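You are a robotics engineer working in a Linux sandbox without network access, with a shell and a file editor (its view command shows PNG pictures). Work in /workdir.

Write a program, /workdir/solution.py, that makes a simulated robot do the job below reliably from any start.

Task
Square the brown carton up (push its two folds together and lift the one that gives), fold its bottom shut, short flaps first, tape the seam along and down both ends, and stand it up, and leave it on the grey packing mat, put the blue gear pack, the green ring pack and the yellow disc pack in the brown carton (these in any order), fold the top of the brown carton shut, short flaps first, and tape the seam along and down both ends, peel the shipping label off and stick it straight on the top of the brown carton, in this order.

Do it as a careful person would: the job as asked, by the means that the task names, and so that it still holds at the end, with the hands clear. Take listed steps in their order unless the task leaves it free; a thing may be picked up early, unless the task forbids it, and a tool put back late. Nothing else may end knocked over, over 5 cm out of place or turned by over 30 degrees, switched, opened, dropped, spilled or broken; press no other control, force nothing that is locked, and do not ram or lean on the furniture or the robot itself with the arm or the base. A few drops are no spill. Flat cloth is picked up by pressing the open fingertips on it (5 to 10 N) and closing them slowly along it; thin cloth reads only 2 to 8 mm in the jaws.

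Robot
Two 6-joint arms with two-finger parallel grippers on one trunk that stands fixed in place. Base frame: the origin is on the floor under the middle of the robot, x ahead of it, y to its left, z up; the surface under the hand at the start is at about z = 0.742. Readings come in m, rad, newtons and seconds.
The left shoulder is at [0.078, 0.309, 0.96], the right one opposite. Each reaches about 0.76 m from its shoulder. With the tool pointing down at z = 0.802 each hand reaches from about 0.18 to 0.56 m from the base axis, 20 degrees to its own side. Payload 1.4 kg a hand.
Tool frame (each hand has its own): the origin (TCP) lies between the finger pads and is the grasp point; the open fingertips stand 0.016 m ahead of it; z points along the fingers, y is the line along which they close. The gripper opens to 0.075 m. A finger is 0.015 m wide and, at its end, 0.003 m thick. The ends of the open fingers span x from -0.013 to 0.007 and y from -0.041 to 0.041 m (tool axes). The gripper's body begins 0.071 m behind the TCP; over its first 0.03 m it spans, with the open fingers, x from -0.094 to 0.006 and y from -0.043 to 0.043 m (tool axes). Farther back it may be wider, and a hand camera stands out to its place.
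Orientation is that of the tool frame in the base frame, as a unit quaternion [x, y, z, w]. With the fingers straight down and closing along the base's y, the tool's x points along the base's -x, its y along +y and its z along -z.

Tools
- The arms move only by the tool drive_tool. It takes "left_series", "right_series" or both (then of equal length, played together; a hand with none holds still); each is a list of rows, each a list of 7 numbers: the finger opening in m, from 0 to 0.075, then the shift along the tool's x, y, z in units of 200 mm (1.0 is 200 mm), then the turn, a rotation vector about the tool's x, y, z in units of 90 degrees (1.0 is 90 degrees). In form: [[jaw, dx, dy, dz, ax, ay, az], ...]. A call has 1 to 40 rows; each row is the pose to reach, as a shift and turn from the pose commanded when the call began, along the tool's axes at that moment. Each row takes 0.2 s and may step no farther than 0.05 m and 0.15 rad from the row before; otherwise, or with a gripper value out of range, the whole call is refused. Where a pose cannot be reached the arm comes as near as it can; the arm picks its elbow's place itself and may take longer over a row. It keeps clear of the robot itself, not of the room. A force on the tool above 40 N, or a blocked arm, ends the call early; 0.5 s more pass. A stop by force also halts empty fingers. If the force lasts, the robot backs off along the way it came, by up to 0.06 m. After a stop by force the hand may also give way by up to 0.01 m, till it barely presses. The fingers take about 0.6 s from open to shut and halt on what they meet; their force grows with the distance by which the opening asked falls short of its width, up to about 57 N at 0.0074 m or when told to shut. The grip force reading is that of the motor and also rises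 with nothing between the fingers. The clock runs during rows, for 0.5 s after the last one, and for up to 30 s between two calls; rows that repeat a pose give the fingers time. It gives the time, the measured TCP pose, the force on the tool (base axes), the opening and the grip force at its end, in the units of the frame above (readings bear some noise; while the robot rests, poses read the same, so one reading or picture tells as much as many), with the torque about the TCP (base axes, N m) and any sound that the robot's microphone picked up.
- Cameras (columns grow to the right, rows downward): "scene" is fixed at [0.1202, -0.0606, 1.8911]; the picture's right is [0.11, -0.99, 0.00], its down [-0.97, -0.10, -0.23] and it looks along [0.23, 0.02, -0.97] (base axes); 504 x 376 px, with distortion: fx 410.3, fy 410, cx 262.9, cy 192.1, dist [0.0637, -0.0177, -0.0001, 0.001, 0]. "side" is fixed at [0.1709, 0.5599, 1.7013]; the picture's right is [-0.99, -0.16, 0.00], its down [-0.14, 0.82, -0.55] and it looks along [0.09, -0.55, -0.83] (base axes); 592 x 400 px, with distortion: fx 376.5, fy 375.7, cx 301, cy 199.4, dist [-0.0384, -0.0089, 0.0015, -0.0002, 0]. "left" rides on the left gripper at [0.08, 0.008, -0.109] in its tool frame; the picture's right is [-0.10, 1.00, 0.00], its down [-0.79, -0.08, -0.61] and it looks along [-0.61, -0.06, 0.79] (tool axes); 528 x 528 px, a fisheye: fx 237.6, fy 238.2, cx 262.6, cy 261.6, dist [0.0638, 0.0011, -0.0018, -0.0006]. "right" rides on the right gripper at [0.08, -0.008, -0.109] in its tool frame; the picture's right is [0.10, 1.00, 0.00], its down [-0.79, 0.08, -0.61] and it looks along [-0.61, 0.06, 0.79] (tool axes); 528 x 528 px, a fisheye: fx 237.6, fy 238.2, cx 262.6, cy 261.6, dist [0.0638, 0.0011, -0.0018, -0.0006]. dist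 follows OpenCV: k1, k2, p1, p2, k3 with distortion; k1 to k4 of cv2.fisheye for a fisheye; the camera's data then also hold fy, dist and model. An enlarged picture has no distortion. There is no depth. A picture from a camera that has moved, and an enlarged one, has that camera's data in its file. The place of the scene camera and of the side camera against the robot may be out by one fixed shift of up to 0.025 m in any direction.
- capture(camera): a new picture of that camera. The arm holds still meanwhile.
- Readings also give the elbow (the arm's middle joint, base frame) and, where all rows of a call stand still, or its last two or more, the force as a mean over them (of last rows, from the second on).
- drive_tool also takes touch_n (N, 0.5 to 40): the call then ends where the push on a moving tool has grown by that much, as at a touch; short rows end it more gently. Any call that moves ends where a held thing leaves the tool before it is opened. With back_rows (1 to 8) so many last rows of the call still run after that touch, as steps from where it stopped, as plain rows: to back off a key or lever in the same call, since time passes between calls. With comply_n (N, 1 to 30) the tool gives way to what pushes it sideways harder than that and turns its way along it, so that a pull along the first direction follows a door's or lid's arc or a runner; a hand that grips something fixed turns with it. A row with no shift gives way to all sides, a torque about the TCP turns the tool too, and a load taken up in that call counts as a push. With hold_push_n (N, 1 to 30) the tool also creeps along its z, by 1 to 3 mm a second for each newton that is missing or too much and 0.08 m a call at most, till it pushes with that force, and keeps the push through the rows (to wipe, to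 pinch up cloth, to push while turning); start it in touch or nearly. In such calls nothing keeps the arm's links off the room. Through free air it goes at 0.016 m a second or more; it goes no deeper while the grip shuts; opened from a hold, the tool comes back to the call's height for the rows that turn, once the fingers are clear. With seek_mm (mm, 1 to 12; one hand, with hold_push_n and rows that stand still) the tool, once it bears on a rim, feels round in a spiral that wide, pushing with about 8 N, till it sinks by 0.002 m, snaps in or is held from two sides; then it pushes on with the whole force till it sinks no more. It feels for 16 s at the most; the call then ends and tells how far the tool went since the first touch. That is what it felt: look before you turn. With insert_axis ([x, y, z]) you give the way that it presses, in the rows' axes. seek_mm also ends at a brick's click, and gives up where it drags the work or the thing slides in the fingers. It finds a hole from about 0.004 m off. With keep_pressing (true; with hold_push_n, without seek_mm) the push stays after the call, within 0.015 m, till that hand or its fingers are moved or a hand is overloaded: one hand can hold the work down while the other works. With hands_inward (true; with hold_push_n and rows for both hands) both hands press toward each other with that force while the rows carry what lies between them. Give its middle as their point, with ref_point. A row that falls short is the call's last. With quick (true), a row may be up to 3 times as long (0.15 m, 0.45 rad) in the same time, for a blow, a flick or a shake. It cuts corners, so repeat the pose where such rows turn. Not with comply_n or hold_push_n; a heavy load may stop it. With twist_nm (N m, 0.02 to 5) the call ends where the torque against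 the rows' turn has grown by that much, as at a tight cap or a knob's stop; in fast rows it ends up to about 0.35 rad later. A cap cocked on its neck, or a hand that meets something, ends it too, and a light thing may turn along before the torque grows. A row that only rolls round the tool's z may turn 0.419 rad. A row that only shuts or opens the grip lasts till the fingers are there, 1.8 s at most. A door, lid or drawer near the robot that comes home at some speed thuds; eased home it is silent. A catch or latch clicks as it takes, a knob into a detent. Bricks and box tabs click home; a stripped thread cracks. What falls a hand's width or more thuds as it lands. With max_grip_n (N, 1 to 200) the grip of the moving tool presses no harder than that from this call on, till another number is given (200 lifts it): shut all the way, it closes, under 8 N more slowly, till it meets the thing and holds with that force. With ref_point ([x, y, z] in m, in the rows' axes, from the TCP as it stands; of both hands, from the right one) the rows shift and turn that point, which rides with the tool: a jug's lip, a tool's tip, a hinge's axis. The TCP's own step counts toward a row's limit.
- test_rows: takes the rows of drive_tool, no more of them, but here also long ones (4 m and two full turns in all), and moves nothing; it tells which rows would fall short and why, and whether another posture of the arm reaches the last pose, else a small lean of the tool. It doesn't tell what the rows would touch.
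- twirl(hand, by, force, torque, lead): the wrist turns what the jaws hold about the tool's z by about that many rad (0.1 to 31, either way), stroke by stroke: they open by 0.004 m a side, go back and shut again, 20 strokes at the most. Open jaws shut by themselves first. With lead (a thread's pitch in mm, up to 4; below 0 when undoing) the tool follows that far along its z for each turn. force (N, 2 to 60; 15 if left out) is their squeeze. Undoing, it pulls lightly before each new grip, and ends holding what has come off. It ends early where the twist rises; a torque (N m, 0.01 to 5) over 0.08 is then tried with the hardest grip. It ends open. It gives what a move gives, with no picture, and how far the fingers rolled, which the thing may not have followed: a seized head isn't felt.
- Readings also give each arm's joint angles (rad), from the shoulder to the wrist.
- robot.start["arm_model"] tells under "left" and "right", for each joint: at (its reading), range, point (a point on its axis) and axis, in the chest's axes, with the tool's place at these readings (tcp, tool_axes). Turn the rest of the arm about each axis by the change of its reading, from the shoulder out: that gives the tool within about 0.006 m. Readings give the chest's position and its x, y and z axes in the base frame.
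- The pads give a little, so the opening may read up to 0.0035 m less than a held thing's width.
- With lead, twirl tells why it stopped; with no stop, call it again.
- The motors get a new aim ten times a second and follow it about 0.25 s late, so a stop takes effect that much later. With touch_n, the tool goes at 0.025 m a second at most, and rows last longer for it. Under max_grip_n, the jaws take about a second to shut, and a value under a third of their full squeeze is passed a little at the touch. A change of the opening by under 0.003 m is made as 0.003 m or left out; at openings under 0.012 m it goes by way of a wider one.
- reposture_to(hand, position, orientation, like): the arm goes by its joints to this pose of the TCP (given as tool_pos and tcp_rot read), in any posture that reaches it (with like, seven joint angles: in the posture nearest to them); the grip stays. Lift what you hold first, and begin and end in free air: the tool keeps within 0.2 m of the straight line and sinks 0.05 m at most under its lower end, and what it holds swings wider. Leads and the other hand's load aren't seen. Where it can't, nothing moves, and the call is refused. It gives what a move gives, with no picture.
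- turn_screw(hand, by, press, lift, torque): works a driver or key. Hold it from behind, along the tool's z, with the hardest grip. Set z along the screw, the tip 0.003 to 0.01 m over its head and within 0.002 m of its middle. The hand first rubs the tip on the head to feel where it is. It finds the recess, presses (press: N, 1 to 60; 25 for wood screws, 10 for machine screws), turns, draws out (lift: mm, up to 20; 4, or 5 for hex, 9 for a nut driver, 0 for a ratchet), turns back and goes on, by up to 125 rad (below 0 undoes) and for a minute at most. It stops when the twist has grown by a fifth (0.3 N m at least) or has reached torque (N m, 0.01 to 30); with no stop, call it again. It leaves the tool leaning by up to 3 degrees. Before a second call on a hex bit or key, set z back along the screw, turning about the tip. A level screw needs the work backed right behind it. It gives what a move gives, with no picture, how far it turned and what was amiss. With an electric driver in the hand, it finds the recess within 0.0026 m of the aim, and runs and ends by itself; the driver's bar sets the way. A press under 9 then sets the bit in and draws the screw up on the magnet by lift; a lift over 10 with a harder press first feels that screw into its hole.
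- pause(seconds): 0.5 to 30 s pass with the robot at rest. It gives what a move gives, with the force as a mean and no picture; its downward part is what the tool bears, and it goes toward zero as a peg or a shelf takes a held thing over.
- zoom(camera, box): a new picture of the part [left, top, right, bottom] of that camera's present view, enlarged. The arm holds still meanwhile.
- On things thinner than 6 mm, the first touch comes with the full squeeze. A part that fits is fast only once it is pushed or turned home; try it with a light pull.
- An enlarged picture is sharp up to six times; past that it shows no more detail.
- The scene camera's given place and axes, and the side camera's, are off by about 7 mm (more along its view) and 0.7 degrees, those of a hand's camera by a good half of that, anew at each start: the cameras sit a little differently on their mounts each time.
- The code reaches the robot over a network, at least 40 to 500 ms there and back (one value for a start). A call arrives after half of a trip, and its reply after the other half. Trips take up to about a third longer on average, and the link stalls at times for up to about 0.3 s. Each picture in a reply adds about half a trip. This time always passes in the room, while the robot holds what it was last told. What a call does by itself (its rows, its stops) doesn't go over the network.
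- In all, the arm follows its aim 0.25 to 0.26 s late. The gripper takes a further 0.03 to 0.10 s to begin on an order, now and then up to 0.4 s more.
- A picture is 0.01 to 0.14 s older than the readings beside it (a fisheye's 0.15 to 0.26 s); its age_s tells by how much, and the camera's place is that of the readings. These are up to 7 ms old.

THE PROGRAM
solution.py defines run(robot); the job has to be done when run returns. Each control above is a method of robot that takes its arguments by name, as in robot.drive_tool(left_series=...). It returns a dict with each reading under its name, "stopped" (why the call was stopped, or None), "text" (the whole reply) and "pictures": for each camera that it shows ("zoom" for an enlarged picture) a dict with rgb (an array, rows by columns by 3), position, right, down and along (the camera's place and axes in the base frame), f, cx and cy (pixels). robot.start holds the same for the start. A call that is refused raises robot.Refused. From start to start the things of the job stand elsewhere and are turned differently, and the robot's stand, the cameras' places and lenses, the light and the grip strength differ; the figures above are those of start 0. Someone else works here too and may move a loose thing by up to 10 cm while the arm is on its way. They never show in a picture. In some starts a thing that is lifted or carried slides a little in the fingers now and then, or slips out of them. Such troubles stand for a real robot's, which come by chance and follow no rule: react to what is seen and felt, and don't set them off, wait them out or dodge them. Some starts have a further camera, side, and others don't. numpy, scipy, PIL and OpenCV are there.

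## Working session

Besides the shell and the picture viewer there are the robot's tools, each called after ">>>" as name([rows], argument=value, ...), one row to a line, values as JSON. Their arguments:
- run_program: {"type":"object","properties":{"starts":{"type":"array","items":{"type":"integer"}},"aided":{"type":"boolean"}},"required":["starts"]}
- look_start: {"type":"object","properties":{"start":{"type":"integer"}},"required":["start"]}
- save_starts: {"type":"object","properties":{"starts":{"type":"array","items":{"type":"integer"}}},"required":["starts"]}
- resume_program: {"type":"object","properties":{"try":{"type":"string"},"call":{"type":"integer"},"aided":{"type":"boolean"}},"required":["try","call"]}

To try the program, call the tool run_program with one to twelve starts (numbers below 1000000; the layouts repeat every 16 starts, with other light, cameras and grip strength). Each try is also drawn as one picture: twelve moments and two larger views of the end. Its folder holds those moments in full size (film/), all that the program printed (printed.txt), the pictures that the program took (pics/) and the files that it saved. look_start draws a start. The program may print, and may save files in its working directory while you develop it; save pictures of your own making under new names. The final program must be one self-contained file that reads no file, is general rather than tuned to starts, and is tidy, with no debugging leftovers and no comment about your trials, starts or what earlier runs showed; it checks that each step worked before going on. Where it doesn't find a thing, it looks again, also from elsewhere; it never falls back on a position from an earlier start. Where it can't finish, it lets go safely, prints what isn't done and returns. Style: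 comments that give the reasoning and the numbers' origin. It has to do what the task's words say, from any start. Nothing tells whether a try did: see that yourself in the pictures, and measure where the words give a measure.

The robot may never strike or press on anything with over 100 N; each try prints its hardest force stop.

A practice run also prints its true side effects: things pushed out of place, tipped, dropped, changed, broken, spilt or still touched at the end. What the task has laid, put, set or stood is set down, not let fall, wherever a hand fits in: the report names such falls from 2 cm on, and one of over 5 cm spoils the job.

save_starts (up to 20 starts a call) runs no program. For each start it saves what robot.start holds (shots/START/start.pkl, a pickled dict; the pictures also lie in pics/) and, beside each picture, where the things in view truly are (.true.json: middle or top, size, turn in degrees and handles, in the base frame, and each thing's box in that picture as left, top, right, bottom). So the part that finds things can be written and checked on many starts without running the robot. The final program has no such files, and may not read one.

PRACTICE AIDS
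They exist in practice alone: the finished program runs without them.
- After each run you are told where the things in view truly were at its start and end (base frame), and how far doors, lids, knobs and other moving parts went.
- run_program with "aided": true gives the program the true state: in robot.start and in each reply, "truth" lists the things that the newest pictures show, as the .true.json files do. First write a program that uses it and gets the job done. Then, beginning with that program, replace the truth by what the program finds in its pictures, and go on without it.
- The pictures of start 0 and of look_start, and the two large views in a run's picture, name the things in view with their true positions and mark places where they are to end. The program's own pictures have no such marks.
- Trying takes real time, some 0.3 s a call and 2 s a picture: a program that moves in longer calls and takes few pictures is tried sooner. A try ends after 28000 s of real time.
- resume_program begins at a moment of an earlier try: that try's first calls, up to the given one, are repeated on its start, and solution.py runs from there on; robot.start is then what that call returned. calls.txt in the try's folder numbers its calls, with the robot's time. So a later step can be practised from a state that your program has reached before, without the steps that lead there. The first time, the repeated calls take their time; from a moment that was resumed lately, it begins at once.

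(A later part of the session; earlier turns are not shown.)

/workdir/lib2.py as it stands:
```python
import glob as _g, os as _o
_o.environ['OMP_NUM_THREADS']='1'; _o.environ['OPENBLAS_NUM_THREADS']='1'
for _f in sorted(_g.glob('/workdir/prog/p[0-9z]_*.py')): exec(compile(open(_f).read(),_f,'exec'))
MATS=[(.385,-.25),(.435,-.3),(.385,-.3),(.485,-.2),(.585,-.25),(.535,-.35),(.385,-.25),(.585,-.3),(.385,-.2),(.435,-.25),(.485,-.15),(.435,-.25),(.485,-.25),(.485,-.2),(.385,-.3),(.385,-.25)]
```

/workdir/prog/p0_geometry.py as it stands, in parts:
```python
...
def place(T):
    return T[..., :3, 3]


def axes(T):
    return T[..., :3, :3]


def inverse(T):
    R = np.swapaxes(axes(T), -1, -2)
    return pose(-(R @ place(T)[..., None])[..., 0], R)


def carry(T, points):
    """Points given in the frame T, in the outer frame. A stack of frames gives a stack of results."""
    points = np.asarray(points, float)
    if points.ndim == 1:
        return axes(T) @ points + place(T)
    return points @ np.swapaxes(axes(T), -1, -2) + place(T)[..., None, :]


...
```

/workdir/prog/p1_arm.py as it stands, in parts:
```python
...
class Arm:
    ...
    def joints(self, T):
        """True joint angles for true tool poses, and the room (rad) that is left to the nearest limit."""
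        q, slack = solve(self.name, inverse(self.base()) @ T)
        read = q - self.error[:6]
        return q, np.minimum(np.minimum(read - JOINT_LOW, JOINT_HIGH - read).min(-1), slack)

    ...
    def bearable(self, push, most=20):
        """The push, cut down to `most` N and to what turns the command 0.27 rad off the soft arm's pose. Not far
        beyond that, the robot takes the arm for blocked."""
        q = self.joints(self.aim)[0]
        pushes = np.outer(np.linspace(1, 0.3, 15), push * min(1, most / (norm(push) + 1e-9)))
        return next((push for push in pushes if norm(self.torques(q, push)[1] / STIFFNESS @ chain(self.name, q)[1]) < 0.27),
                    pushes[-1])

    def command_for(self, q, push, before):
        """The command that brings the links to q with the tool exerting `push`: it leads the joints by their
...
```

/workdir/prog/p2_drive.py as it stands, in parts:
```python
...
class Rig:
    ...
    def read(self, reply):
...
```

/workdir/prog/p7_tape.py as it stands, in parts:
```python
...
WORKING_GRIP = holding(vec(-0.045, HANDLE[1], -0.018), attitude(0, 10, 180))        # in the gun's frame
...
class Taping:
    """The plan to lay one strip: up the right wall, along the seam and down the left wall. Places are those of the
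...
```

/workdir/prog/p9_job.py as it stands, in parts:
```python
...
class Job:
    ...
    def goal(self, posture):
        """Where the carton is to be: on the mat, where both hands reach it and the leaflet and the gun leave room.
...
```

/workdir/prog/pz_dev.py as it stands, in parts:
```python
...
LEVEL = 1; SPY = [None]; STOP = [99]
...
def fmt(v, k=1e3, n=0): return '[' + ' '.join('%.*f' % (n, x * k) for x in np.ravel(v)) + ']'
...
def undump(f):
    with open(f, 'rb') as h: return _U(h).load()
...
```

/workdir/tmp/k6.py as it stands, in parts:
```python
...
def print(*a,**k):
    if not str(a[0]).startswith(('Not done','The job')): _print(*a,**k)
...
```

```bash
cd /workdir && cat prog/p8_fill.py; sed -n '240,311p' prog/p1_arm.py
```

```text
# ---------------------------------------------------------------------------------------------------------
# The packs. The hand fits into the carton only straight down, lengthwise and within 0.009 m of its middle, and
# the short top flaps need both ends free. So the first long pack is pushed aside, the second one takes its
# place, and the small one goes on top of that.
# ---------------------------------------------------------------------------------------------------------
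FLOOR = 0.007               # over the mat: two layers of flaps
PACK_OPENING, PACK_SQUEEZE = 0.066, 35
OVER_FLAPS = MAT_Z + 0.235  # a height of the TCP at which a held pack clears the open flaps


def pack_grip(pack, tilt=0, along=0):
    """In the pack's frame: the fingers close across its width and reach 0.014 m down its sides."""
    return holding(np.multiply.outer(along, X) + Z * (pack.halves[0, 2] - 0.014), attitude(0, tilt))


def alike(pack, share):
    """One of the poses in which the pack would lie just as it does, for a share from 0 to 1."""
    count = 2 if pack.halves[0, 0] > 1.2 * pack.halves[0, 1] else 4
    return pack.pose @ pose(0 * Z, turn(Z, np.floor(share * count) * 360 / count))


def way_down(tools, lean):
    """From over the open flaps down to poses of the right hand. So high up, its wrist may have to lean outward."""
    outward = unit((place(tools) - ARM_BASE["right"]) * (1, 1, 0))
    tops = np.concatenate([(OVER_FLAPS - place(tools)[..., 2:]) * Z, np.cross(outward, Z) * np.radians(lean)[..., None]], -1)
    return np.stack([nudged(tools, tops * np.repeat(shares, 3)) for shares in ((1, 1), (0.65, 0.25), (0.3, 0), (0, 0))], -3)


def brushed(carton):
    """The carton's boxes, for a wrist that may brush the edges of the long flaps, which give."""
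    return carton.posed(front=carton.angle("front") - 3, back=carton.angle("back") - 3).boxes()


def descend(rig, arm, top, bottom):
    """Goes down into the carton bit by bit, and up again if the wrist lands on the edge of a flap."""
    rig.settle(arm, top, 0.002, step=0.015)
    for T in blend(top, bottom, np.linspace(0, 1, 5)[1:, None]):
        rig.move({arm: T}, step=0.012, least=2)
        if arm.lag()[2] < -0.012:
            rig.move({arm: top})
            raise Mishap("the wrist has met a flap")


def inside(carton, pack):
    """Where the pack lies in the carton (along, across, up), or None if it isn't in there."""
    at = carry(inverse(carton.foot), place(pack.pose))
    return at if (np.abs(at) < (LENGTH / 2, WIDTH / 2, 2 * SHORT_CREASE)).all() else None


def take_pack(rig, arm, pack, like, grip):
    pack.pose = like
    pick_up(rig, arm, pack, like @ grip, PACK_OPENING, 2 * pack.halves[0, 1], PACK_SQUEEZE)


def upright_grips(rig, pack, poses):
    """How well the right hand could take the pack from straight above at each of these poses."""
    grips = poses @ pack_grip(pack)
    return np.minimum(*(rig.freedom(rig.right, T, PACK_OPENING, but=[pack.name], beside=FAR_AWAY)
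                        for T in (grips, hovering(grips))))


def free_spots(rig, pack):
    """Poses on the table, the freest first; if possible, only those at which the right hand takes the pack upright."""
    near = max(0.25, rig.mat[0, 3] - 0.18)      # the table ends 0.23 m before the mat's middle
    spots = flat_pose(*np.mgrid[near:near + 0.17:0.02, -0.08:0.24:0.02, 0:360:22.5].reshape(3, -1), pack.rest_z)
    gap = np.min([box_gaps(carry_spheres(spots, pack.spheres), box).min(1) for box in rig.obstacles([pack.name, "table"])], 0)
    spots = spots[np.argsort(-gap)][:max((gap > 0.025).sum(), 1)]
    ready = spots[upright_grips(rig, pack, spots) > 0.6]
    return ready if len(ready) else spots


def bring_pack(rig, pack, spots):
    """A leaning hand reaches farther. It brings the pack to one of the spots."""
    def make(share, tilt, along, rank, way_round):
        likes, grips = alike(pack, share), pack_grip(pack, tilt, along * (pack.halves[0, 0] - 0.016))
        goals = spots[(rank * len(spots)).astype(int)] @ flat_pose(0, 0, 180 * (way_round > 0), 0)
        way = np.stack([likes @ grips, goals @ grips], 1)
        return np.concatenate([way, hovering(way)], 1), likes, goals, grips

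    arm, (_, like, goal, grip) = first_of(lambda arm: (arm, rig.plan(
        arm, f"bring the {pack.name}", make, [(0, 1), (-35, 10, 60), (-1, 0, 1), (0, 0, 0.999), (-1, 1)],
        dict.fromkeys(range(4), {}), gap=PACK_OPENING, but=[pack.name], beside=FAR_AWAY)), rig.arms)
    rig.park(rig.other(arm))
    take_pack(rig, arm, pack, like, grip)
    rig.travel(arm, hovering(goal, 0.04) @ inverse(arm.load))
    set_down(rig, arm, goal, PACK_OPENING)


def lower_pack(rig, carton, across, floor):
    """Takes the held pack down through the middle of the opening, then over to `across`, and sets it down."""
    arm, pack = rig.right, rig.right.held
    opening = 2 * pack.halves[0, 1] + 0.007
    packs = [thing.name for thing in rig.things if thing.name.endswith("pack")]
    above = 0.005 * (floor == FLOOR)        # any deeper, the wrist would land on the edge of the front flap

    def make(way_round, along, middle, lean):
        # A pack that has sunk or tipped in the fingers touches down with its lowest corner.
        below = carry(arm.load, pack.halves[0] * list(itertools.product((-1, 1), repeat=3)))[:, 2].max()
        puts = pose(np.c_[along, middle, 0 * along + floor + below], attitude(180 * (way_round > 0), 0))
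        return way_down(carton.foot @ hovering(puts, 0.014), lean), carton.foot @ shifted(puts, np.outer(across - middle, Y))

    def plan():
        return rig.plan(arm, f"put the {pack.name} in", make, [(-1, 1), (-0.012, 0, 0.012), (-0.01, 0, 0.01), (0, 0, 30)],
                        dict.fromkeys(range(4), {}), gap=opening, but=["carton", *packs], touched=brushed(carton),
                        beside=FAR_AWAY)

    rig.travel(arm, plan()[0][0])
    see_held(rig, arm)
    confirm(rig, arm, carton)
    way, put = plan()
    arm.point = TIP
    rig.travel(arm, way[0])
    descend(rig, arm, way[1], blend(*way[2:], 0.6))
    rig.move({arm: hovering(put, 0.025)}, step=0.012)
    watch(rig, arm)  #dev
    set_down(rig, arm, put @ arm.load, opening, above)
    rig.move({arm: way[1::-1]}, step=0.02)


def look_inside(rig, carton, pack):
    """Looks from straight above, past the open flaps, and corrects the poses of the carton and of the pack."""
    arm = rig.right

    def make(azimuth, tilt, roll, height):
        tools = holding(carry(carton.foot, np.outer(height, Z)), attitude(azimuth, tilt, roll), camera_place(arm.name))
        return [only(in_sight(arm, tools, carton.corners()[:32]) > 0.95, tools[:, None])]

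    tools, = rig.plan(arm, "look into the carton", make, [(-180, 180), (0, 15, 45), (-180, 180), (0.3, 0.34, 0.4)], {0: {}})
    rig.travel(arm, tools[0])
    view, before = take_view(rig, arm), carton.pose
    carton.fit([view], np.r_[on_table(0.01, 4), np.full(9, 2)], reaches=(14, 10, 7, 5, 3))
    report(rig, carton, [view], (before, 0))  #dev
    pack.pose = carton.pose @ inverse(before) @ pack.pose
    old = pack.pose  #dev
    shift, yaw = (0.008, 8) if pack.share else (0.03, 45)       # one that has fallen in may lie anyhow
    pack.fit([view], np.r_[shift, shift, 0.003, np.radians([2, 2, yaw])], (1000, 300, 300))
    report(rig, pack, [view], (old, 0))  #dev


def push_aside(rig, carton, pack, side):
    """The shut fingertips go down beside the pack and push it to a long wall."""
    arm, (along, across, up) = rig.right, inside(carton, pack)
    behind, last = side * across - pack.halves[0, 1], WIDTH / 2 - 2 * pack.halves[0, 1]
    # 0.01 m above their end, where they meet the pack's edge, the fingers are 0.009 m thick on either side.
    track = np.array([(np.clip(along, -0.006, 0.006), side * b, up + pack.halves[0, 2] + z) for b, z in (
        (behind - 0.016, 0.01), (behind - 0.016, -0.01), (behind - 0.009, -0.01), (last - 0.009, -0.01), (last - 0.018, 0.01))])

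    def make(way_round, first, second, lean):
        leans = side * (np.outer(first, (1, 1, 1, 0, 0)) + np.outer(second, (0, 0, 0, 1, 1)))
        way = carton.foot @ holding(track, turn(X, leans) @ attitude(180 * (way_round > 0), 0)[:, None])
        return [np.concatenate([way_down(way[:, 0], lean), way[:, 1:-1], way_down(way[:, -1], lean)[:, ::-1]], 1)]

    way, = rig.plan(arm, f"push the {pack.name} aside", make, [(-1, 1), (-20, -5, 5), (-5, 0, 15), (0, 0, 30)],
                    dict.fromkeys((0, 1, 2, 4, 6, 9, 10), {}), 0.05, gap=0, but=["carton", pack.name],
                    touched=brushed(carton), beside=FAR_AWAY)
    arm.point = TIP
    rig.travel(arm, way[0], 0)
    descend(rig, arm, way[1], way[3])
    rig.settle(arm, way[3], 0.002)
    rig.move({arm: way[4:6]}, step=0.005)
    rig.move({arm: way[6]}, {arm: FRICTION * 9.81 * pack.mass * side * carton.pose[:3, 1]}, step=0.004, rest=3)
    watch(rig, arm)  #dev
    rig.move({arm: way[7:]}, {arm: np.zeros((4, 3))}, step=0.02, least=2)
    pack.pose = shifted(pack.pose, side * (last - behind) * carton.pose[:3, 1])


# ---------------------------------------------------------------------------------------------------------
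# The label. The leaflet shows it square to the seam, between the seam and a long edge.
# ---------------------------------------------------------------------------------------------------------
class Labelling:
    """The plan to pinch the label where it sticks out of the feeder, peel it off and lay it on the carton. It clings
    to the lower finger, so the other hand's fingertip holds it down while that finger draws back."""

    def __init__(self, rig, arm, feeder, carton):
        self.rig, self.arm, self.helper, self.feeder, self.carton = rig, arm, rig.other(arm), feeder, carton
        label = feeder.pose @ pose(LABEL_PLACE)

        def make(along, azimuth, tilt, side, across, way_round):
            pinches, roll = np.outer(along, X) - 0.012 * Y, 90 * np.sign(side)
            peel = label @ holding(pinches, attitude(90 + azimuth, tilt, roll))
            spots = carton.pose @ flat_pose(0, np.sign(across) * 0.036, np.sign(way_round) * 90, LONG_CREASE + THICK / 2)
            # The label curls a little toward the fingers, so these land 0.005 m nearer to its middle.
            lay = spots @ holding(pinches + vec(0, 0.005, 0.003), attitude(90 + azimuth, 55, roll))
            return np.stack([peel @ pose(-0.04 * Z), peel, shifted(peel, 0.03 * Z - 0.01 * label[:3, 1]),
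                             shifted(peel, 0.08 * Z - 0.03 * label[:3, 1]), hovering(lay, 0.04), lay], 1), spots

        self.way, self.spot = rig.plan(
            arm, "peel the label", make, [(-0.02, 0, 0.02), (-75, 0, 75), (45, 60, 80), (-1, 1), (-1, 1), (-1, 1)],
            {0: {}, 1: {"touched": feeder.boxes()[:1], "but": ["feeder"]}, 3: {}, 4: {},
             5: {"gap": 0, "touched": carton.boxes(), "but": ["carton"], "tip": 0.05}}, gap=0.02, beside=FAR_AWAY)

    def peel(self):
        rig, arm = self.rig, self.arm
        arm.point = TIP
        rig.park(self.helper)
        rig.travel(arm, self.way[0], 0.02)
        way = confirm(rig, arm, self.feeder) @ self.way[:4]
        rig.settle(arm, way[1], step=0.01)
        rig.set_jaw(arm, 0, max_grip_n=200)
        note('   label gap', arm.gap)  #dev
        rig.move({arm: way[2]}, step=0.005)
        rig.move({arm: way[3]}, step=0.01)

    def plan_presses(self, spots, beside):
        def make(azimuth, tilt, roll):
            R = attitude(azimuth, tilt, roll)
            way = holding(carry(self.spot, spots), R[:, None], leading(R, -Z)[:, None])
            return np.concatenate([hovering(way[:, :1], 0.02), way], 1), leading(R, -Z)

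        return self.rig.plan(self.helper, "press the label", make, [(-180, 180), (0, 25, 45), (-180, 180)],
                             dict.fromkeys((0, 1, len(spots)), {}), gap=0, but=["carton"], touched=self.carton.boxes(),
                             beside=beside)

    def stick(self):
        rig, arm, helper = self.rig, self.arm, self.helper
        rig.travel(arm, self.way[4])
        moved = confirm(rig, arm, self.carton)
        lay, self.spot = moved @ self.way[5], moved @ self.spot
        spheres, ahead = arm.spheres(arm.joints(lay)[0], 0.012), unit(lay[:3, 2] * (1, 1, 0))
        press, helper.point = self.plan_presses([carry(inverse(self.spot), carry(lay, TIP) + 0.021 * ahead) * (1, 1, 0)],
                                                spheres[norm(spheres[:, :3] - place(lay)) > 0.03])
        rig.settle(arm, hovering(lay, 0.012), step=0.01)
        rig.move({arm: hovering(lay, 0.004)}, step=0.003, rest=1)
        rig.move({arm: lay}, {arm: -2 * Z}, step=0.003, rest=2)
        rig.travel(helper, press[0], 0)
        rig.move({helper: press[1]}, step=0.005)
        rig.move({helper: press[1]}, {helper: -8 * Z}, least=3, rest=1)
        watch(rig, arm, helper)  #dev
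        rig.move({arm: hovering(lay, 0.002)}, {arm: 0 * Z}, rest=1)
        rig.set_jaw(arm, 0.012)
        rig.shift(arm, 0.003 * Z - 0.036 * ahead, step=0.003, rest=1)
        rig.shift(arm, 0.03 * Z - 0.03 * ahead, step=0.01)
        rig.move({helper: press[0]}, {helper: 0 * Z}, least=2)
        rig.park(arm)

    def smooth(self):
        """Dabs the label down, from its middle to its corners."""
        rig, helper = self.rig, self.helper
        spots = [(x, y, 0) for x in (0, -0.026, 0.026) for y in (-0.013, 0.013)]
        presses, helper.point = self.plan_presses(spots, self.arm.body())
        rig.travel(helper, presses[0], 0)
        for T in presses[1:]:
            rig.move({helper: [hovering(T, 0.012), T, T, T, hovering(T, 0.012)]},
                     {helper: np.outer((0, 0, -8, -8, 0), Z)}, step=0.008, least=2)


def label_shows(rig, carton):
    """Whether half a label's area or more of the carton's top shows white."""
    cell = 0.004
    top = carry(carton.pose, np.mgrid[-0.1:0.1:cell, -0.068:0.07:cell, 0:1].reshape(3, -1).T + Z * (LONG_CREASE + THICK / 2))
    view = look_from(rig, rig.right, top[::20], (0.18, 0.3), (60, 90))
    area = (view.shows(top, "white") > 0).sum() * cell ** 2
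    note('   white area %.2f' % (area / (4 * LABEL_HALF[0] * LABEL_HALF[1]))); report(rig, carton, [view], (carton.pose, 0))  #dev
    return area > 0.5 * 4 * LABEL_HALF[0] * LABEL_HALF[1]
# ---------------------------------------------------------------------------------------------------------
def box_gaps(spheres, box):
    frame, half = box
    outside = np.abs((spheres[..., :3] - place(frame)) @ axes(frame)) - half
    return norm(np.maximum(outside, 0)) + np.minimum(outside.max(-1), 0) - spheres[..., 3]


def sphere_gap(spheres, others):
    """Least gap between each set of spheres of a stack and one other set."""
    a, b = spheres[..., :3], others[:, :3]
    squares = (a * a).sum(-1)[..., None] + (b * b).sum(-1) - 2 * a @ b.T
    return (np.sqrt(np.maximum(squares, 0)) - spheres[..., 3:] - others[:, 3]).min((-1, -2))


def own_gap(spheres):
    """Least gap between a hand and its own upper arm and base, with the radii that test_rows asks for."""
    middle, elbow = spheres[..., ARM_SPHERES - 3, :3], spheres[..., ARM_SPHERES - 1, :3]
    shoulder = 2 * middle - elbow
    own = np.stack([shoulder - 0.1 * Z, shoulder - 0.05 * Z, shoulder, (shoulder + middle) / 2, middle], -2)
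    hand = spheres[..., :HAND_SPHERES:3, None, :]
    return (norm(hand[..., :3] - own[..., None, :, :]) - hand[..., 3] - 0.06).min((-1, -2))


def gaps(spheres, boxes, other_arm):
    """Least gap to each box, to the other arm and to the arm's own base."""
    return np.stack([box_gaps(spheres, box).min(-1) for box in boxes]
                    + [sphere_gap(spheres, other_arm), own_gap(spheres)], -1)


def plan_path(arm, goal, boxes, other_arm, margin):
    """A joint path to `goal` by two trees that grow toward each other (RRT-connect), then cut short. It
    keeps the margin from everything that its two ends keep it from."""
    start = arm.joints(arm.aim)[0]
    rng = np.random.default_rng(0)
    weight = vec(0.5, 0.45, 0.35, 0.25, 0.2, 0.12)      # about how far the hand moves per rad of each joint
    at_ends = gaps(arm.spheres(np.array([start, goal])), boxes, other_arm)

    def free(a, b):
        q = np.linspace(a, b, int(norm((b - a) * weight) / 0.012) + 2)
        # Near an end that lies closer to something, the margin shrinks to what that end has.
        eased = [gap - 0.003 + 0.15 * norm((q - end) * weight)[:, None] for gap, end in zip(at_ends, (start, goal))]
        return (gaps(arm.spheres(q), boxes, other_arm) >= np.minimum(margin, np.minimum(*eased))).all()

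    def branch(tree, node):
        return branch(tree, node[1]) + [node[0]] if node else []

    if free(start, goal):
        return [start, goal]
    low = np.maximum(np.minimum(start, goal) - 0.7, JOINT_LOW + arm.error[:6] + vec(0, 0, 0.4, 0.1, 0.1, 0.1))
    high = np.minimum(np.maximum(start, goal) + 0.7, JOINT_HIGH + arm.error[:6] - 0.1)
    trees = [[(start, None)], [(goal, None)]]
    for count in range(3000):
        tree, facing = trees[count % 2], trees[1 - count % 2]
        target = rng.uniform(low, high)
        near = min(tree, key=lambda node: norm((node[0] - target) * weight))
        new = near[0] + (target - near[0]) * min(1, rng.uniform(0.03, 0.25) / norm((target - near[0]) * weight))
        if free(near[0], new):
            tree.append((new, near))
            meet = min(facing, key=lambda node: norm((node[0] - new) * weight))
            if free(new, meet[0]):
                path = (branch(tree, tree[-1]) + branch(facing, meet)[::-1])[::1 - 2 * (count % 2)]
                break
    else:
        raise Mishap(f"the {arm.name} hand finds no free way")
    for _ in range(25):
        i, j = np.sort(rng.integers(0, len(path) - 1, 2))
        a, b = (path[k] + (path[k + 1] - path[k]) * rng.random() for k in (i, j))
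        if i < j and free(a, b):
            path = path[:i + 1] + [a, b] + path[j + 1:]
    return path
```

```bash
cd /workdir && ls runs/104_start43/pics | grep -E "^(29|30|31|32)" | grep png | tr '\n' ' '; grep -n "gun" runs/104_start43/printed.txt | head; sed -n '/Trouble with the step .tape/,/watch/p' runs/104_start43/log.txt | cut -c1-150; grep -h "saw.*gun.*yaw 1[78]\|saw.*gun.*yaw -1[78]" runs/104_start*/log.txt | cut -c1-100 | head -20
```

```text
292_scene.png 298_left.png 300_right.png 304_left.png 313_left.png 315_right.png 319_left.png 328_left.png Trouble with the step 'tape the bottom': a move was cut short (stopped in row 1 (right hand): the force on the tool passed its limit at 40 N (the read
    check 321 0.89 0.89 [0 -1 -0]
  saw 331 carton 0.83 [452 -167 869] yaw -84.6 [87 37 93 41 161 2 -0 1 -0] moved [12 -2 0] [0.2 -0.0 0.9]
      err [0.6 0.1 2.3] -0.1 bbf=40 fbf=39 lbf=98 rbf=96 btf=1 ftf=1 ltf=0 rtf=0 bw=93 lw=87 rw=87
  saw 334 gun 0.87 [408 -601 770] yaw 50.5 [] moved [2 -6 1] [0.1 -0.1 1.3]
  saw 336 gun 0.73 [408 -601 771] yaw 50.0 [] moved [-0 0 1] [0.1 -0.1 -0.5]
  saw 342 gun 0.55 [47 -19 5] yaw 0.2 [] moved [-1 -1 -0] [-0.1 0.2 0.3]
    check 345 0.51 0.08 [-0 0 -0]
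      elsewhere 0.02 [0 -0 0]
   watch 349 l[-11 -6 2][-0 3 15] bbf=90 fbf=90 lbf=98 rbf=96 btf=1 ftf=-0 ltf=0 rtf=0 bw=93 lw=87 rw=87
  saw 470 gun 0.76 [-61 18 24] yaw 179.7 [] moved [2 -1 -0] [-0.1 0.6 -0.3]
  saw 266 gun 0.23 [-54 18 44] yaw 179.8 [] moved [1 1 -0] [-0.0 -0.3 0.0]
  saw 269 gun 0.57 [-63 19 20] yaw 179.9 [] moved [-0 -0 1] [0.1 1.0 0.1]
  saw 290 gun 0.50 [-54 20 44] yaw 179.3 [] moved [0 -2 2] [-0.0 -0.5 -0.4]
  saw 302 gun 0.23 [-62 19 22] yaw 179.7 [] moved [2 1 4] [0.0 2.9 -0.1]
  saw 405 gun 0.76 [378 -654 771] yaw 18.7 [] moved [-1 1 1] [0.2 -0.3 -2.2]
```

```bash
cd /workdir && grep -H "held thing left" runs/*/log.txt runs/*/printed.txt 2>/dev/null | grep ">>" | sed -E 's/runs\///; s/\/(log|printed).txt: +>>//; s/the held thing left the tool.*//' | sort -u | cut -c1-90 | tail -40
```

```text
082_start22 265 ['stopped in row 8 (right hand): 
084_start22 265 ['stopped in row 15 (right hand): 
099_start16 439 ['stopped in row 5 (left hand): 
102_start34 408 ['stopped in row 22 (right hand): 
102_start39 1045 ['stopped in row 7 (left hand): 
102_start39 1106 ['stopped in row 5 (left hand): 
102_start39 1169 ['stopped in row 5 (left hand): 
102_start39 1208 ['stopped in row 6 (left hand): 
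102_start39 1248 ['stopped in row 5 (left hand): 
102_start39 586 ['stopped in row 6 (left hand): 
102_start39 825 ['stopped in row 6 (right hand): 
102_start39 898 ['stopped in row 7 (left hand): 
102_start39 938 ['stopped in row 6 (left hand): 
102_start39 982 ['stopped in row 5 (left hand): 
104_start21 292 ['stopped in row 1 (left hand): 
104_start25 292 ['stopped in row 21 (right hand): 
104_start31 421 ['heard: thud', 'stopped in row 4 (right hand): 
104_start39 337 ['stopped in row 7 (left hand): 
104_start39 402 ['stopped in row 6 (left hand): 
104_start40 267 ['stopped in row 7 (left hand): 
104_start40 423 ['stopped in row 2 (left hand): 
104_start40 489 ['stopped in row 7 (left hand): 
104_start46 389 ['stopped in row 6 (right hand): 
104_start46 738 ['stopped in row 37 (right hand): 
```

```bash
cd /workdir && grep -A14 ">> 408" runs/102_start34/log.txt | grep -E "gun|Trouble|>>" | cut -c1-140; echo; grep -B6 -A16 ">> 825" runs/102_start39/log.txt | grep -E "gun|Trouble|>>|pack" | cut -c1-140; ls runs/104_start25/ | grep -v pkl; ls runs/104_start25/film; python3 - <<'E'
exec(open('/workdir/cal/replay.py').read())
import glob
for s,f in (('104_start31',None),('104_start46',None),('104_start25',None)):
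    fs=sorted(glob.glob('/workdir/runs/%s/look_*.pkl'%s),key=lambda f:int(f.split('_')[-1][:-4])); d=undump(fs[-1])
    for k,t in d['truth'].items():
        if 'tape' in k: print(s,fs[-1][-8:],k,{a:b for a,b in t.items() if a not in('name','box')})
E
```

```text
   >> 408 ['stopped in row 22 (right hand): the held thing left the tool; the commanded pose is now the measured one']
Trouble with the step 'lay the gun aside': a move was cut short (stopped in row 22 (right hand): the held thing left the tool; the commanded
  saw 417 gun 0.94 [369 -636 770] yaw 9.1 [] moved [-5 7 1] [-0.1 -0.2 -0.9]
== lay the gun aside at call 417, t 828, real 1223

  saw 816 gun 0.76 [476 -610 770] yaw 33.2 [] moved [1 0 0] [0.1 -0.2 0.3]
  saw 818 gun 0.85 [475 -611 771] yaw 32.5 [] moved [-1 -1 1] [0.1 -0.0 -0.8]
   >> 825 ['stopped in row 6 (right hand): the held thing left the tool; the commanded pose is now the measured one']
Trouble with the step 'tape the top': a move was cut short (stopped in row 6 (right hand): the held thing left the tool; the commanded pose 
  saw 836 gun 0.76 [479 -630 771] yaw 33.1 [] moved [-9 -17 2] [0.0 -0.2 0.2]
  saw 838 gun 0.43 [482 -631 773] yaw 33.2 [] moved [3 -0 2] [0.2 -0.3 0.2]
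  saw 847 gun 0.33 [-54 17 40] yaw -179.8 [] moved [5 1 1] [0.0 1.0 -0.2]
  saw 857 gun 0.80 [473 -620 770] yaw 34.7 [] moved [-1 2 1] [0.1 -0.2 0.2]
  saw 859 gun 0.68 [474 -623 772] yaw 33.9 [] moved [1 -3 2] [0.1 -0.1 -0.8]
  saw 870 gun 0.45 [52 -17 2] yaw 0.2 [] moved [1 -2 1] [-0.1 -0.3 -0.0]
  saw 877 gun 0.48 [51 -17 3] yaw 0.1 [] moved [-1 -1 0] [-0.0 -0.4 -0.1]
calls.txt
film
film.png
log.txt
pics
printed.txt
solution.py
00_0s.png
01_42s.png
02_80s.png
03_120s.png
04_174s.png
05_255s.png
06_315s.png
07_397s.png
08_537s.png
09_635s.png
10_745s.png
11_833s.png
104_start31 _671.pkl red tape gun {'centre': [0.472, -0.574, 0.789], 'size': [0.307, 0.125, 0.058], 'yaw': 90.0, 'tilt': 90, 'foot_top_z': [0.676, 0.903], 'handles': [[0.472, -0.667, 0.772]]}
104_start46 _757.pkl red tape gun {'centre': [0.449, -0.486, 0.791], 'size': [0.307, 0.125, 0.058], 'yaw': 92.0, 'tilt': 90, 'foot_top_z': [0.676, 0.906], 'handles': [[0.452, -0.579, 0.772]]}
104_start25 _421.pkl red tape gun {'centre': [0.58, -0.5, 0.77], 'size': [0.307, 0.125, 0.058], 'yaw': 130.0, 'tilt': 1, 'foot_top_z': [0.737, 0.803], 'handles': [[0.653, -0.56, 0.769]]}
```

```bash
cd /workdir && sed -n '/watch 369/,/Trouble/p' runs/104_start21/log.txt | grep -vE "err|check|plan|fits" | sed -E 's/ bbf=/ b/; s/ fbf=/ f/; s/ lbf=[-0-9]+//; s/ rbf=[-0-9]+//; s/ (btf|ftf|ltf|rtf|bw|lw|rw)=[-0-9]+//g; s/^ +//' | cut -c1-120 | head -24; grep -B12 "watch 369" runs/104_start21/log.txt | grep -A1 "saw.*carton" | cut -c1-120;  sed -n '/watch 633/,/Trouble/p' runs/104_start21/log.txt | grep -vE "err|check|plan|fits" | sed -E 's/ bbf=/ b/; s/ fbf=/ f/; s/ lbf=[-0-9]+//; s/ rbf=[-0-9]+//; s/ (btf|ftf|ltf|rtf|bw|lw|rw)=[-0-9]+//g; s/^ +//' | cut -c1-120 | head -14; cat > tmp/e4.py <<'E'
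exec(open('/workdir/cal/replay.py').read())
SPY[0]=None; LEVEL=3
for f in ('104_start21/state_255','104_start16/state_262','104_start40/state_233'):
    job,t=undump('/workdir/runs/%s.pkl'%f); rig=job.rig; c=job.carton; g=job.gun
    c.pose=job.goal('bottom up')@inverse(c.foot)@c.pose
    a=rig.right; rig.things.remove(g); a.held=g; a.load=inverse(WORKING_GRIP)
    T=Taping(rig,c,True); l=rig.left; l.aim=T.hold[0][1]; l.point=T.hold[1]
    print(f,place(c.pose),l.bearable(-15*Z),l.bearable(-15*Z+3*T.top[:3,0]))
    q=l.joints(l.aim)[0]
    for F in (-10*Z,3*T.top[:3,0],3*T.top[:3,1]):
        d=carry(l.command_for(q,F,q),l.point)-carry(l.command_for(q,0*Z,q),l.point); print('   ',F,fmt(d@axes(T.top)))
E
python3 tmp/e4.py
```

```text
watch 369 l[-4 -8 2][-0 -0 10] b91 f91
saw 370 gun 0.58 [49 -18 4] yaw 0.2 [] moved [0 2 0] [-0.0 -0.4 0.3]
371 0.0 [146 -56] [-2 -1 0] [1 0 -0]  
372 6.5 [126 -56] [-23 -5 -3] [-0 4 2]  
373 6.5 [126 -40] [-29 -9 -4] [-0 9 4] rip 
375 6.5 [126 -22] [-29 -2 -1] [-0 10 5] rip [356 -225 866] -88 t89 b90 f91
376 6.5 [126 -9] [-29 -2 0] [-0 11 5] rip 
377 0.5 [125 -7] [-21 2 -2] [-0 10 6]  
378 0.0 [122 12] [-1 9 5] [1 5 3]  
380 0.0 [102 14] [-0 1 -3] [1 4 5]  [356 -225 866] -88 t89 b90 f91
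381 7.5 [100 12] [-9 -28 -36] [6 21 -0]  
>> 382 ['heard: snap']
382 7.5 [85 12] [3 -20 -46] [4 30 0]  
383 7.5 [65 12] [24 -22 -51] [-11 31 0]  
385 7.5 [45 12] [34 -33 -47] [-28 32 0]  [350 -204 866] -91 t89 b90 f91
386 7.5 [45 12] [21 -34 -46] [-28 32 0]  
387 7.5 [45 12] [21 -34 -46] [-28 32 0]  
388 7.5 [45 12] [21 -34 -46] [-28 32 0]  
no rip first
390 9.5 [100 12] [-45 -41 -70] [-3 30 0]  [351 -189 866] -92 t89 b90 f91
391 9.5 [100 12] [-24 -41 -69] [10 29 0]  
392 9.5 [100 12] [-11 -36 -66] [15 29 0]  
393 9.5 [100 12] [-8 -36 -66] [18 29 0]  
395 9.5 [85 12] [-3 -41 -71] [18 29 0]  [351 -189 866] -92 t89 b90 f91
  saw 323 carton 0.77 [426 -194 868] yaw -92.3 [87 29 98 40 102 -0 -1 1 0] moved [-2 63 -1] [0.3 -0.0 -9.1]
      err [2.7 0.1 1.8] 0.8 bbf=39 fbf=31 lbf=102 rbf=101 btf=0 ftf=-1 ltf=1 rtf=-0 bw=93 lw=87 rw=87
--
  saw 336 carton 0.81 [438 -256 870] yaw -86.0 [89 29 99 40 102 -1 -1 1 1] moved [-2 3 1] [-0.3 -0.1 -0.5]
      err [1.4 0.5 2.9] 0.1 bbf=39 fbf=30 lbf=102 rbf=101 btf=1 ftf=-1 ltf=1 rtf=-0 bw=91 lw=89 rw=89
--
  saw 350 carton 0.78 [437 -258 868] yaw -85.6 [88 39 99 39 102 1 -1 1 0] moved [-1 -2 -1] [0.1 -0.2 0.4]
      err [0.3 -0.4 1.2] 0.5 bbf=39 fbf=42 lbf=102 rbf=101 btf=1 ftf=1 ltf=1 rtf=-0 bw=92 lw=88 rw=88
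watch 633 l[-7 -9 1][1 1 10] b91 f91
saw 634 gun 0.57 [49 -19 7] yaw 1.0 [] moved [-0 2 0] [-0.0 -0.1 0.8]
635 0.0 [145 -56] [-7 -8 -8] [4 5 5]  
636 0.0 [145 -56] [2 2 3] [3 3 3]  
637 0.0 [145 -56] [-2 -2 -2] [4 4 4]  
639 6.5 [125 -56] [-18 1 3] [0 4 2] rip [350 -242 866] -87 t89 b91 f91
640 6.5 [125 -40] [-27 -7 -4] [0 8 5] rip 
641 6.5 [126 -22] [-27 -4 -1] [0 10 5] rip 
642 6.5 [126 -9] [-27 -2 1] [0 11 5] rip 
644 0.5 [125 -7] [-21 1 1] [0 10 4]  [345 -229 866] -89 t89 b91 f91
645 0.0 [122 12] [1 9 3] [-1 5 2]  
646 0.0 [102 14] [-2 1 -4] [0 4 4]  
647 0.0 [102 14] [-3 2 1] [2 3 3]  
649 0.0 [102 14] [-1 0 1] [3 3 3]  [345 -229 866] -89 t89 b91 f91
   plan r draw the tape 1.00 [100 62 -4]
   plan l hold the carton 0.49 [-82 -66 6 46 61] 1:arm25#65
   plan l hold the flaps 1.00 [-65 10 52]
104_start21/state_255 [ 0.44   -0.2596  0.8689] [-0. -0. -9.] [  0.1648  -2.0935 -10.4956]
    [ -0.  -0. -10.] [-48 -27 -105]
    [ 0.2354 -2.9907  0.0063] [15 -5 15]
    [2.9907 0.2354 0.0171] [-5 26 9]
   plan r draw the tape 1.00 [100 62 -4]
   plan l hold the carton 0.97 [-68 -46 30 35 49]
   plan l hold the flaps 1.00 [-60 6 47]
104_start16/state_262 [ 0.44   -0.165   0.8696] [ -0.    -0.   -11.25] [  0.2001  -2.5421 -12.7487]
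    [ -0.  -0. -10.] [-39 -26 -81]
    [ 0.2354 -2.9908  0.0015] [16 -3 12]
    [ 2.9907  0.2354 -0.0224] [-3 25 9]
   plan r draw the tape 0.77 [100 62 -4] 4:j5+ 5:j5+
   plan l hold the carton 0.97 [-48 -22 37 35 66]
   plan l hold the flaps 1.00 [-59 3 47]
104_start40/state_233 [ 0.44   -0.165   0.8704] [ -0.    -0.   -11.25] [  0.2118  -2.6917 -13.4983]
    [ -0.  -0. -10.] [-39 -24 -81]
    [ 0.2354 -2.9908  0.0019] [16 -3 12]
    [ 2.9906  0.2354 -0.0256] [-3 25 8]
```

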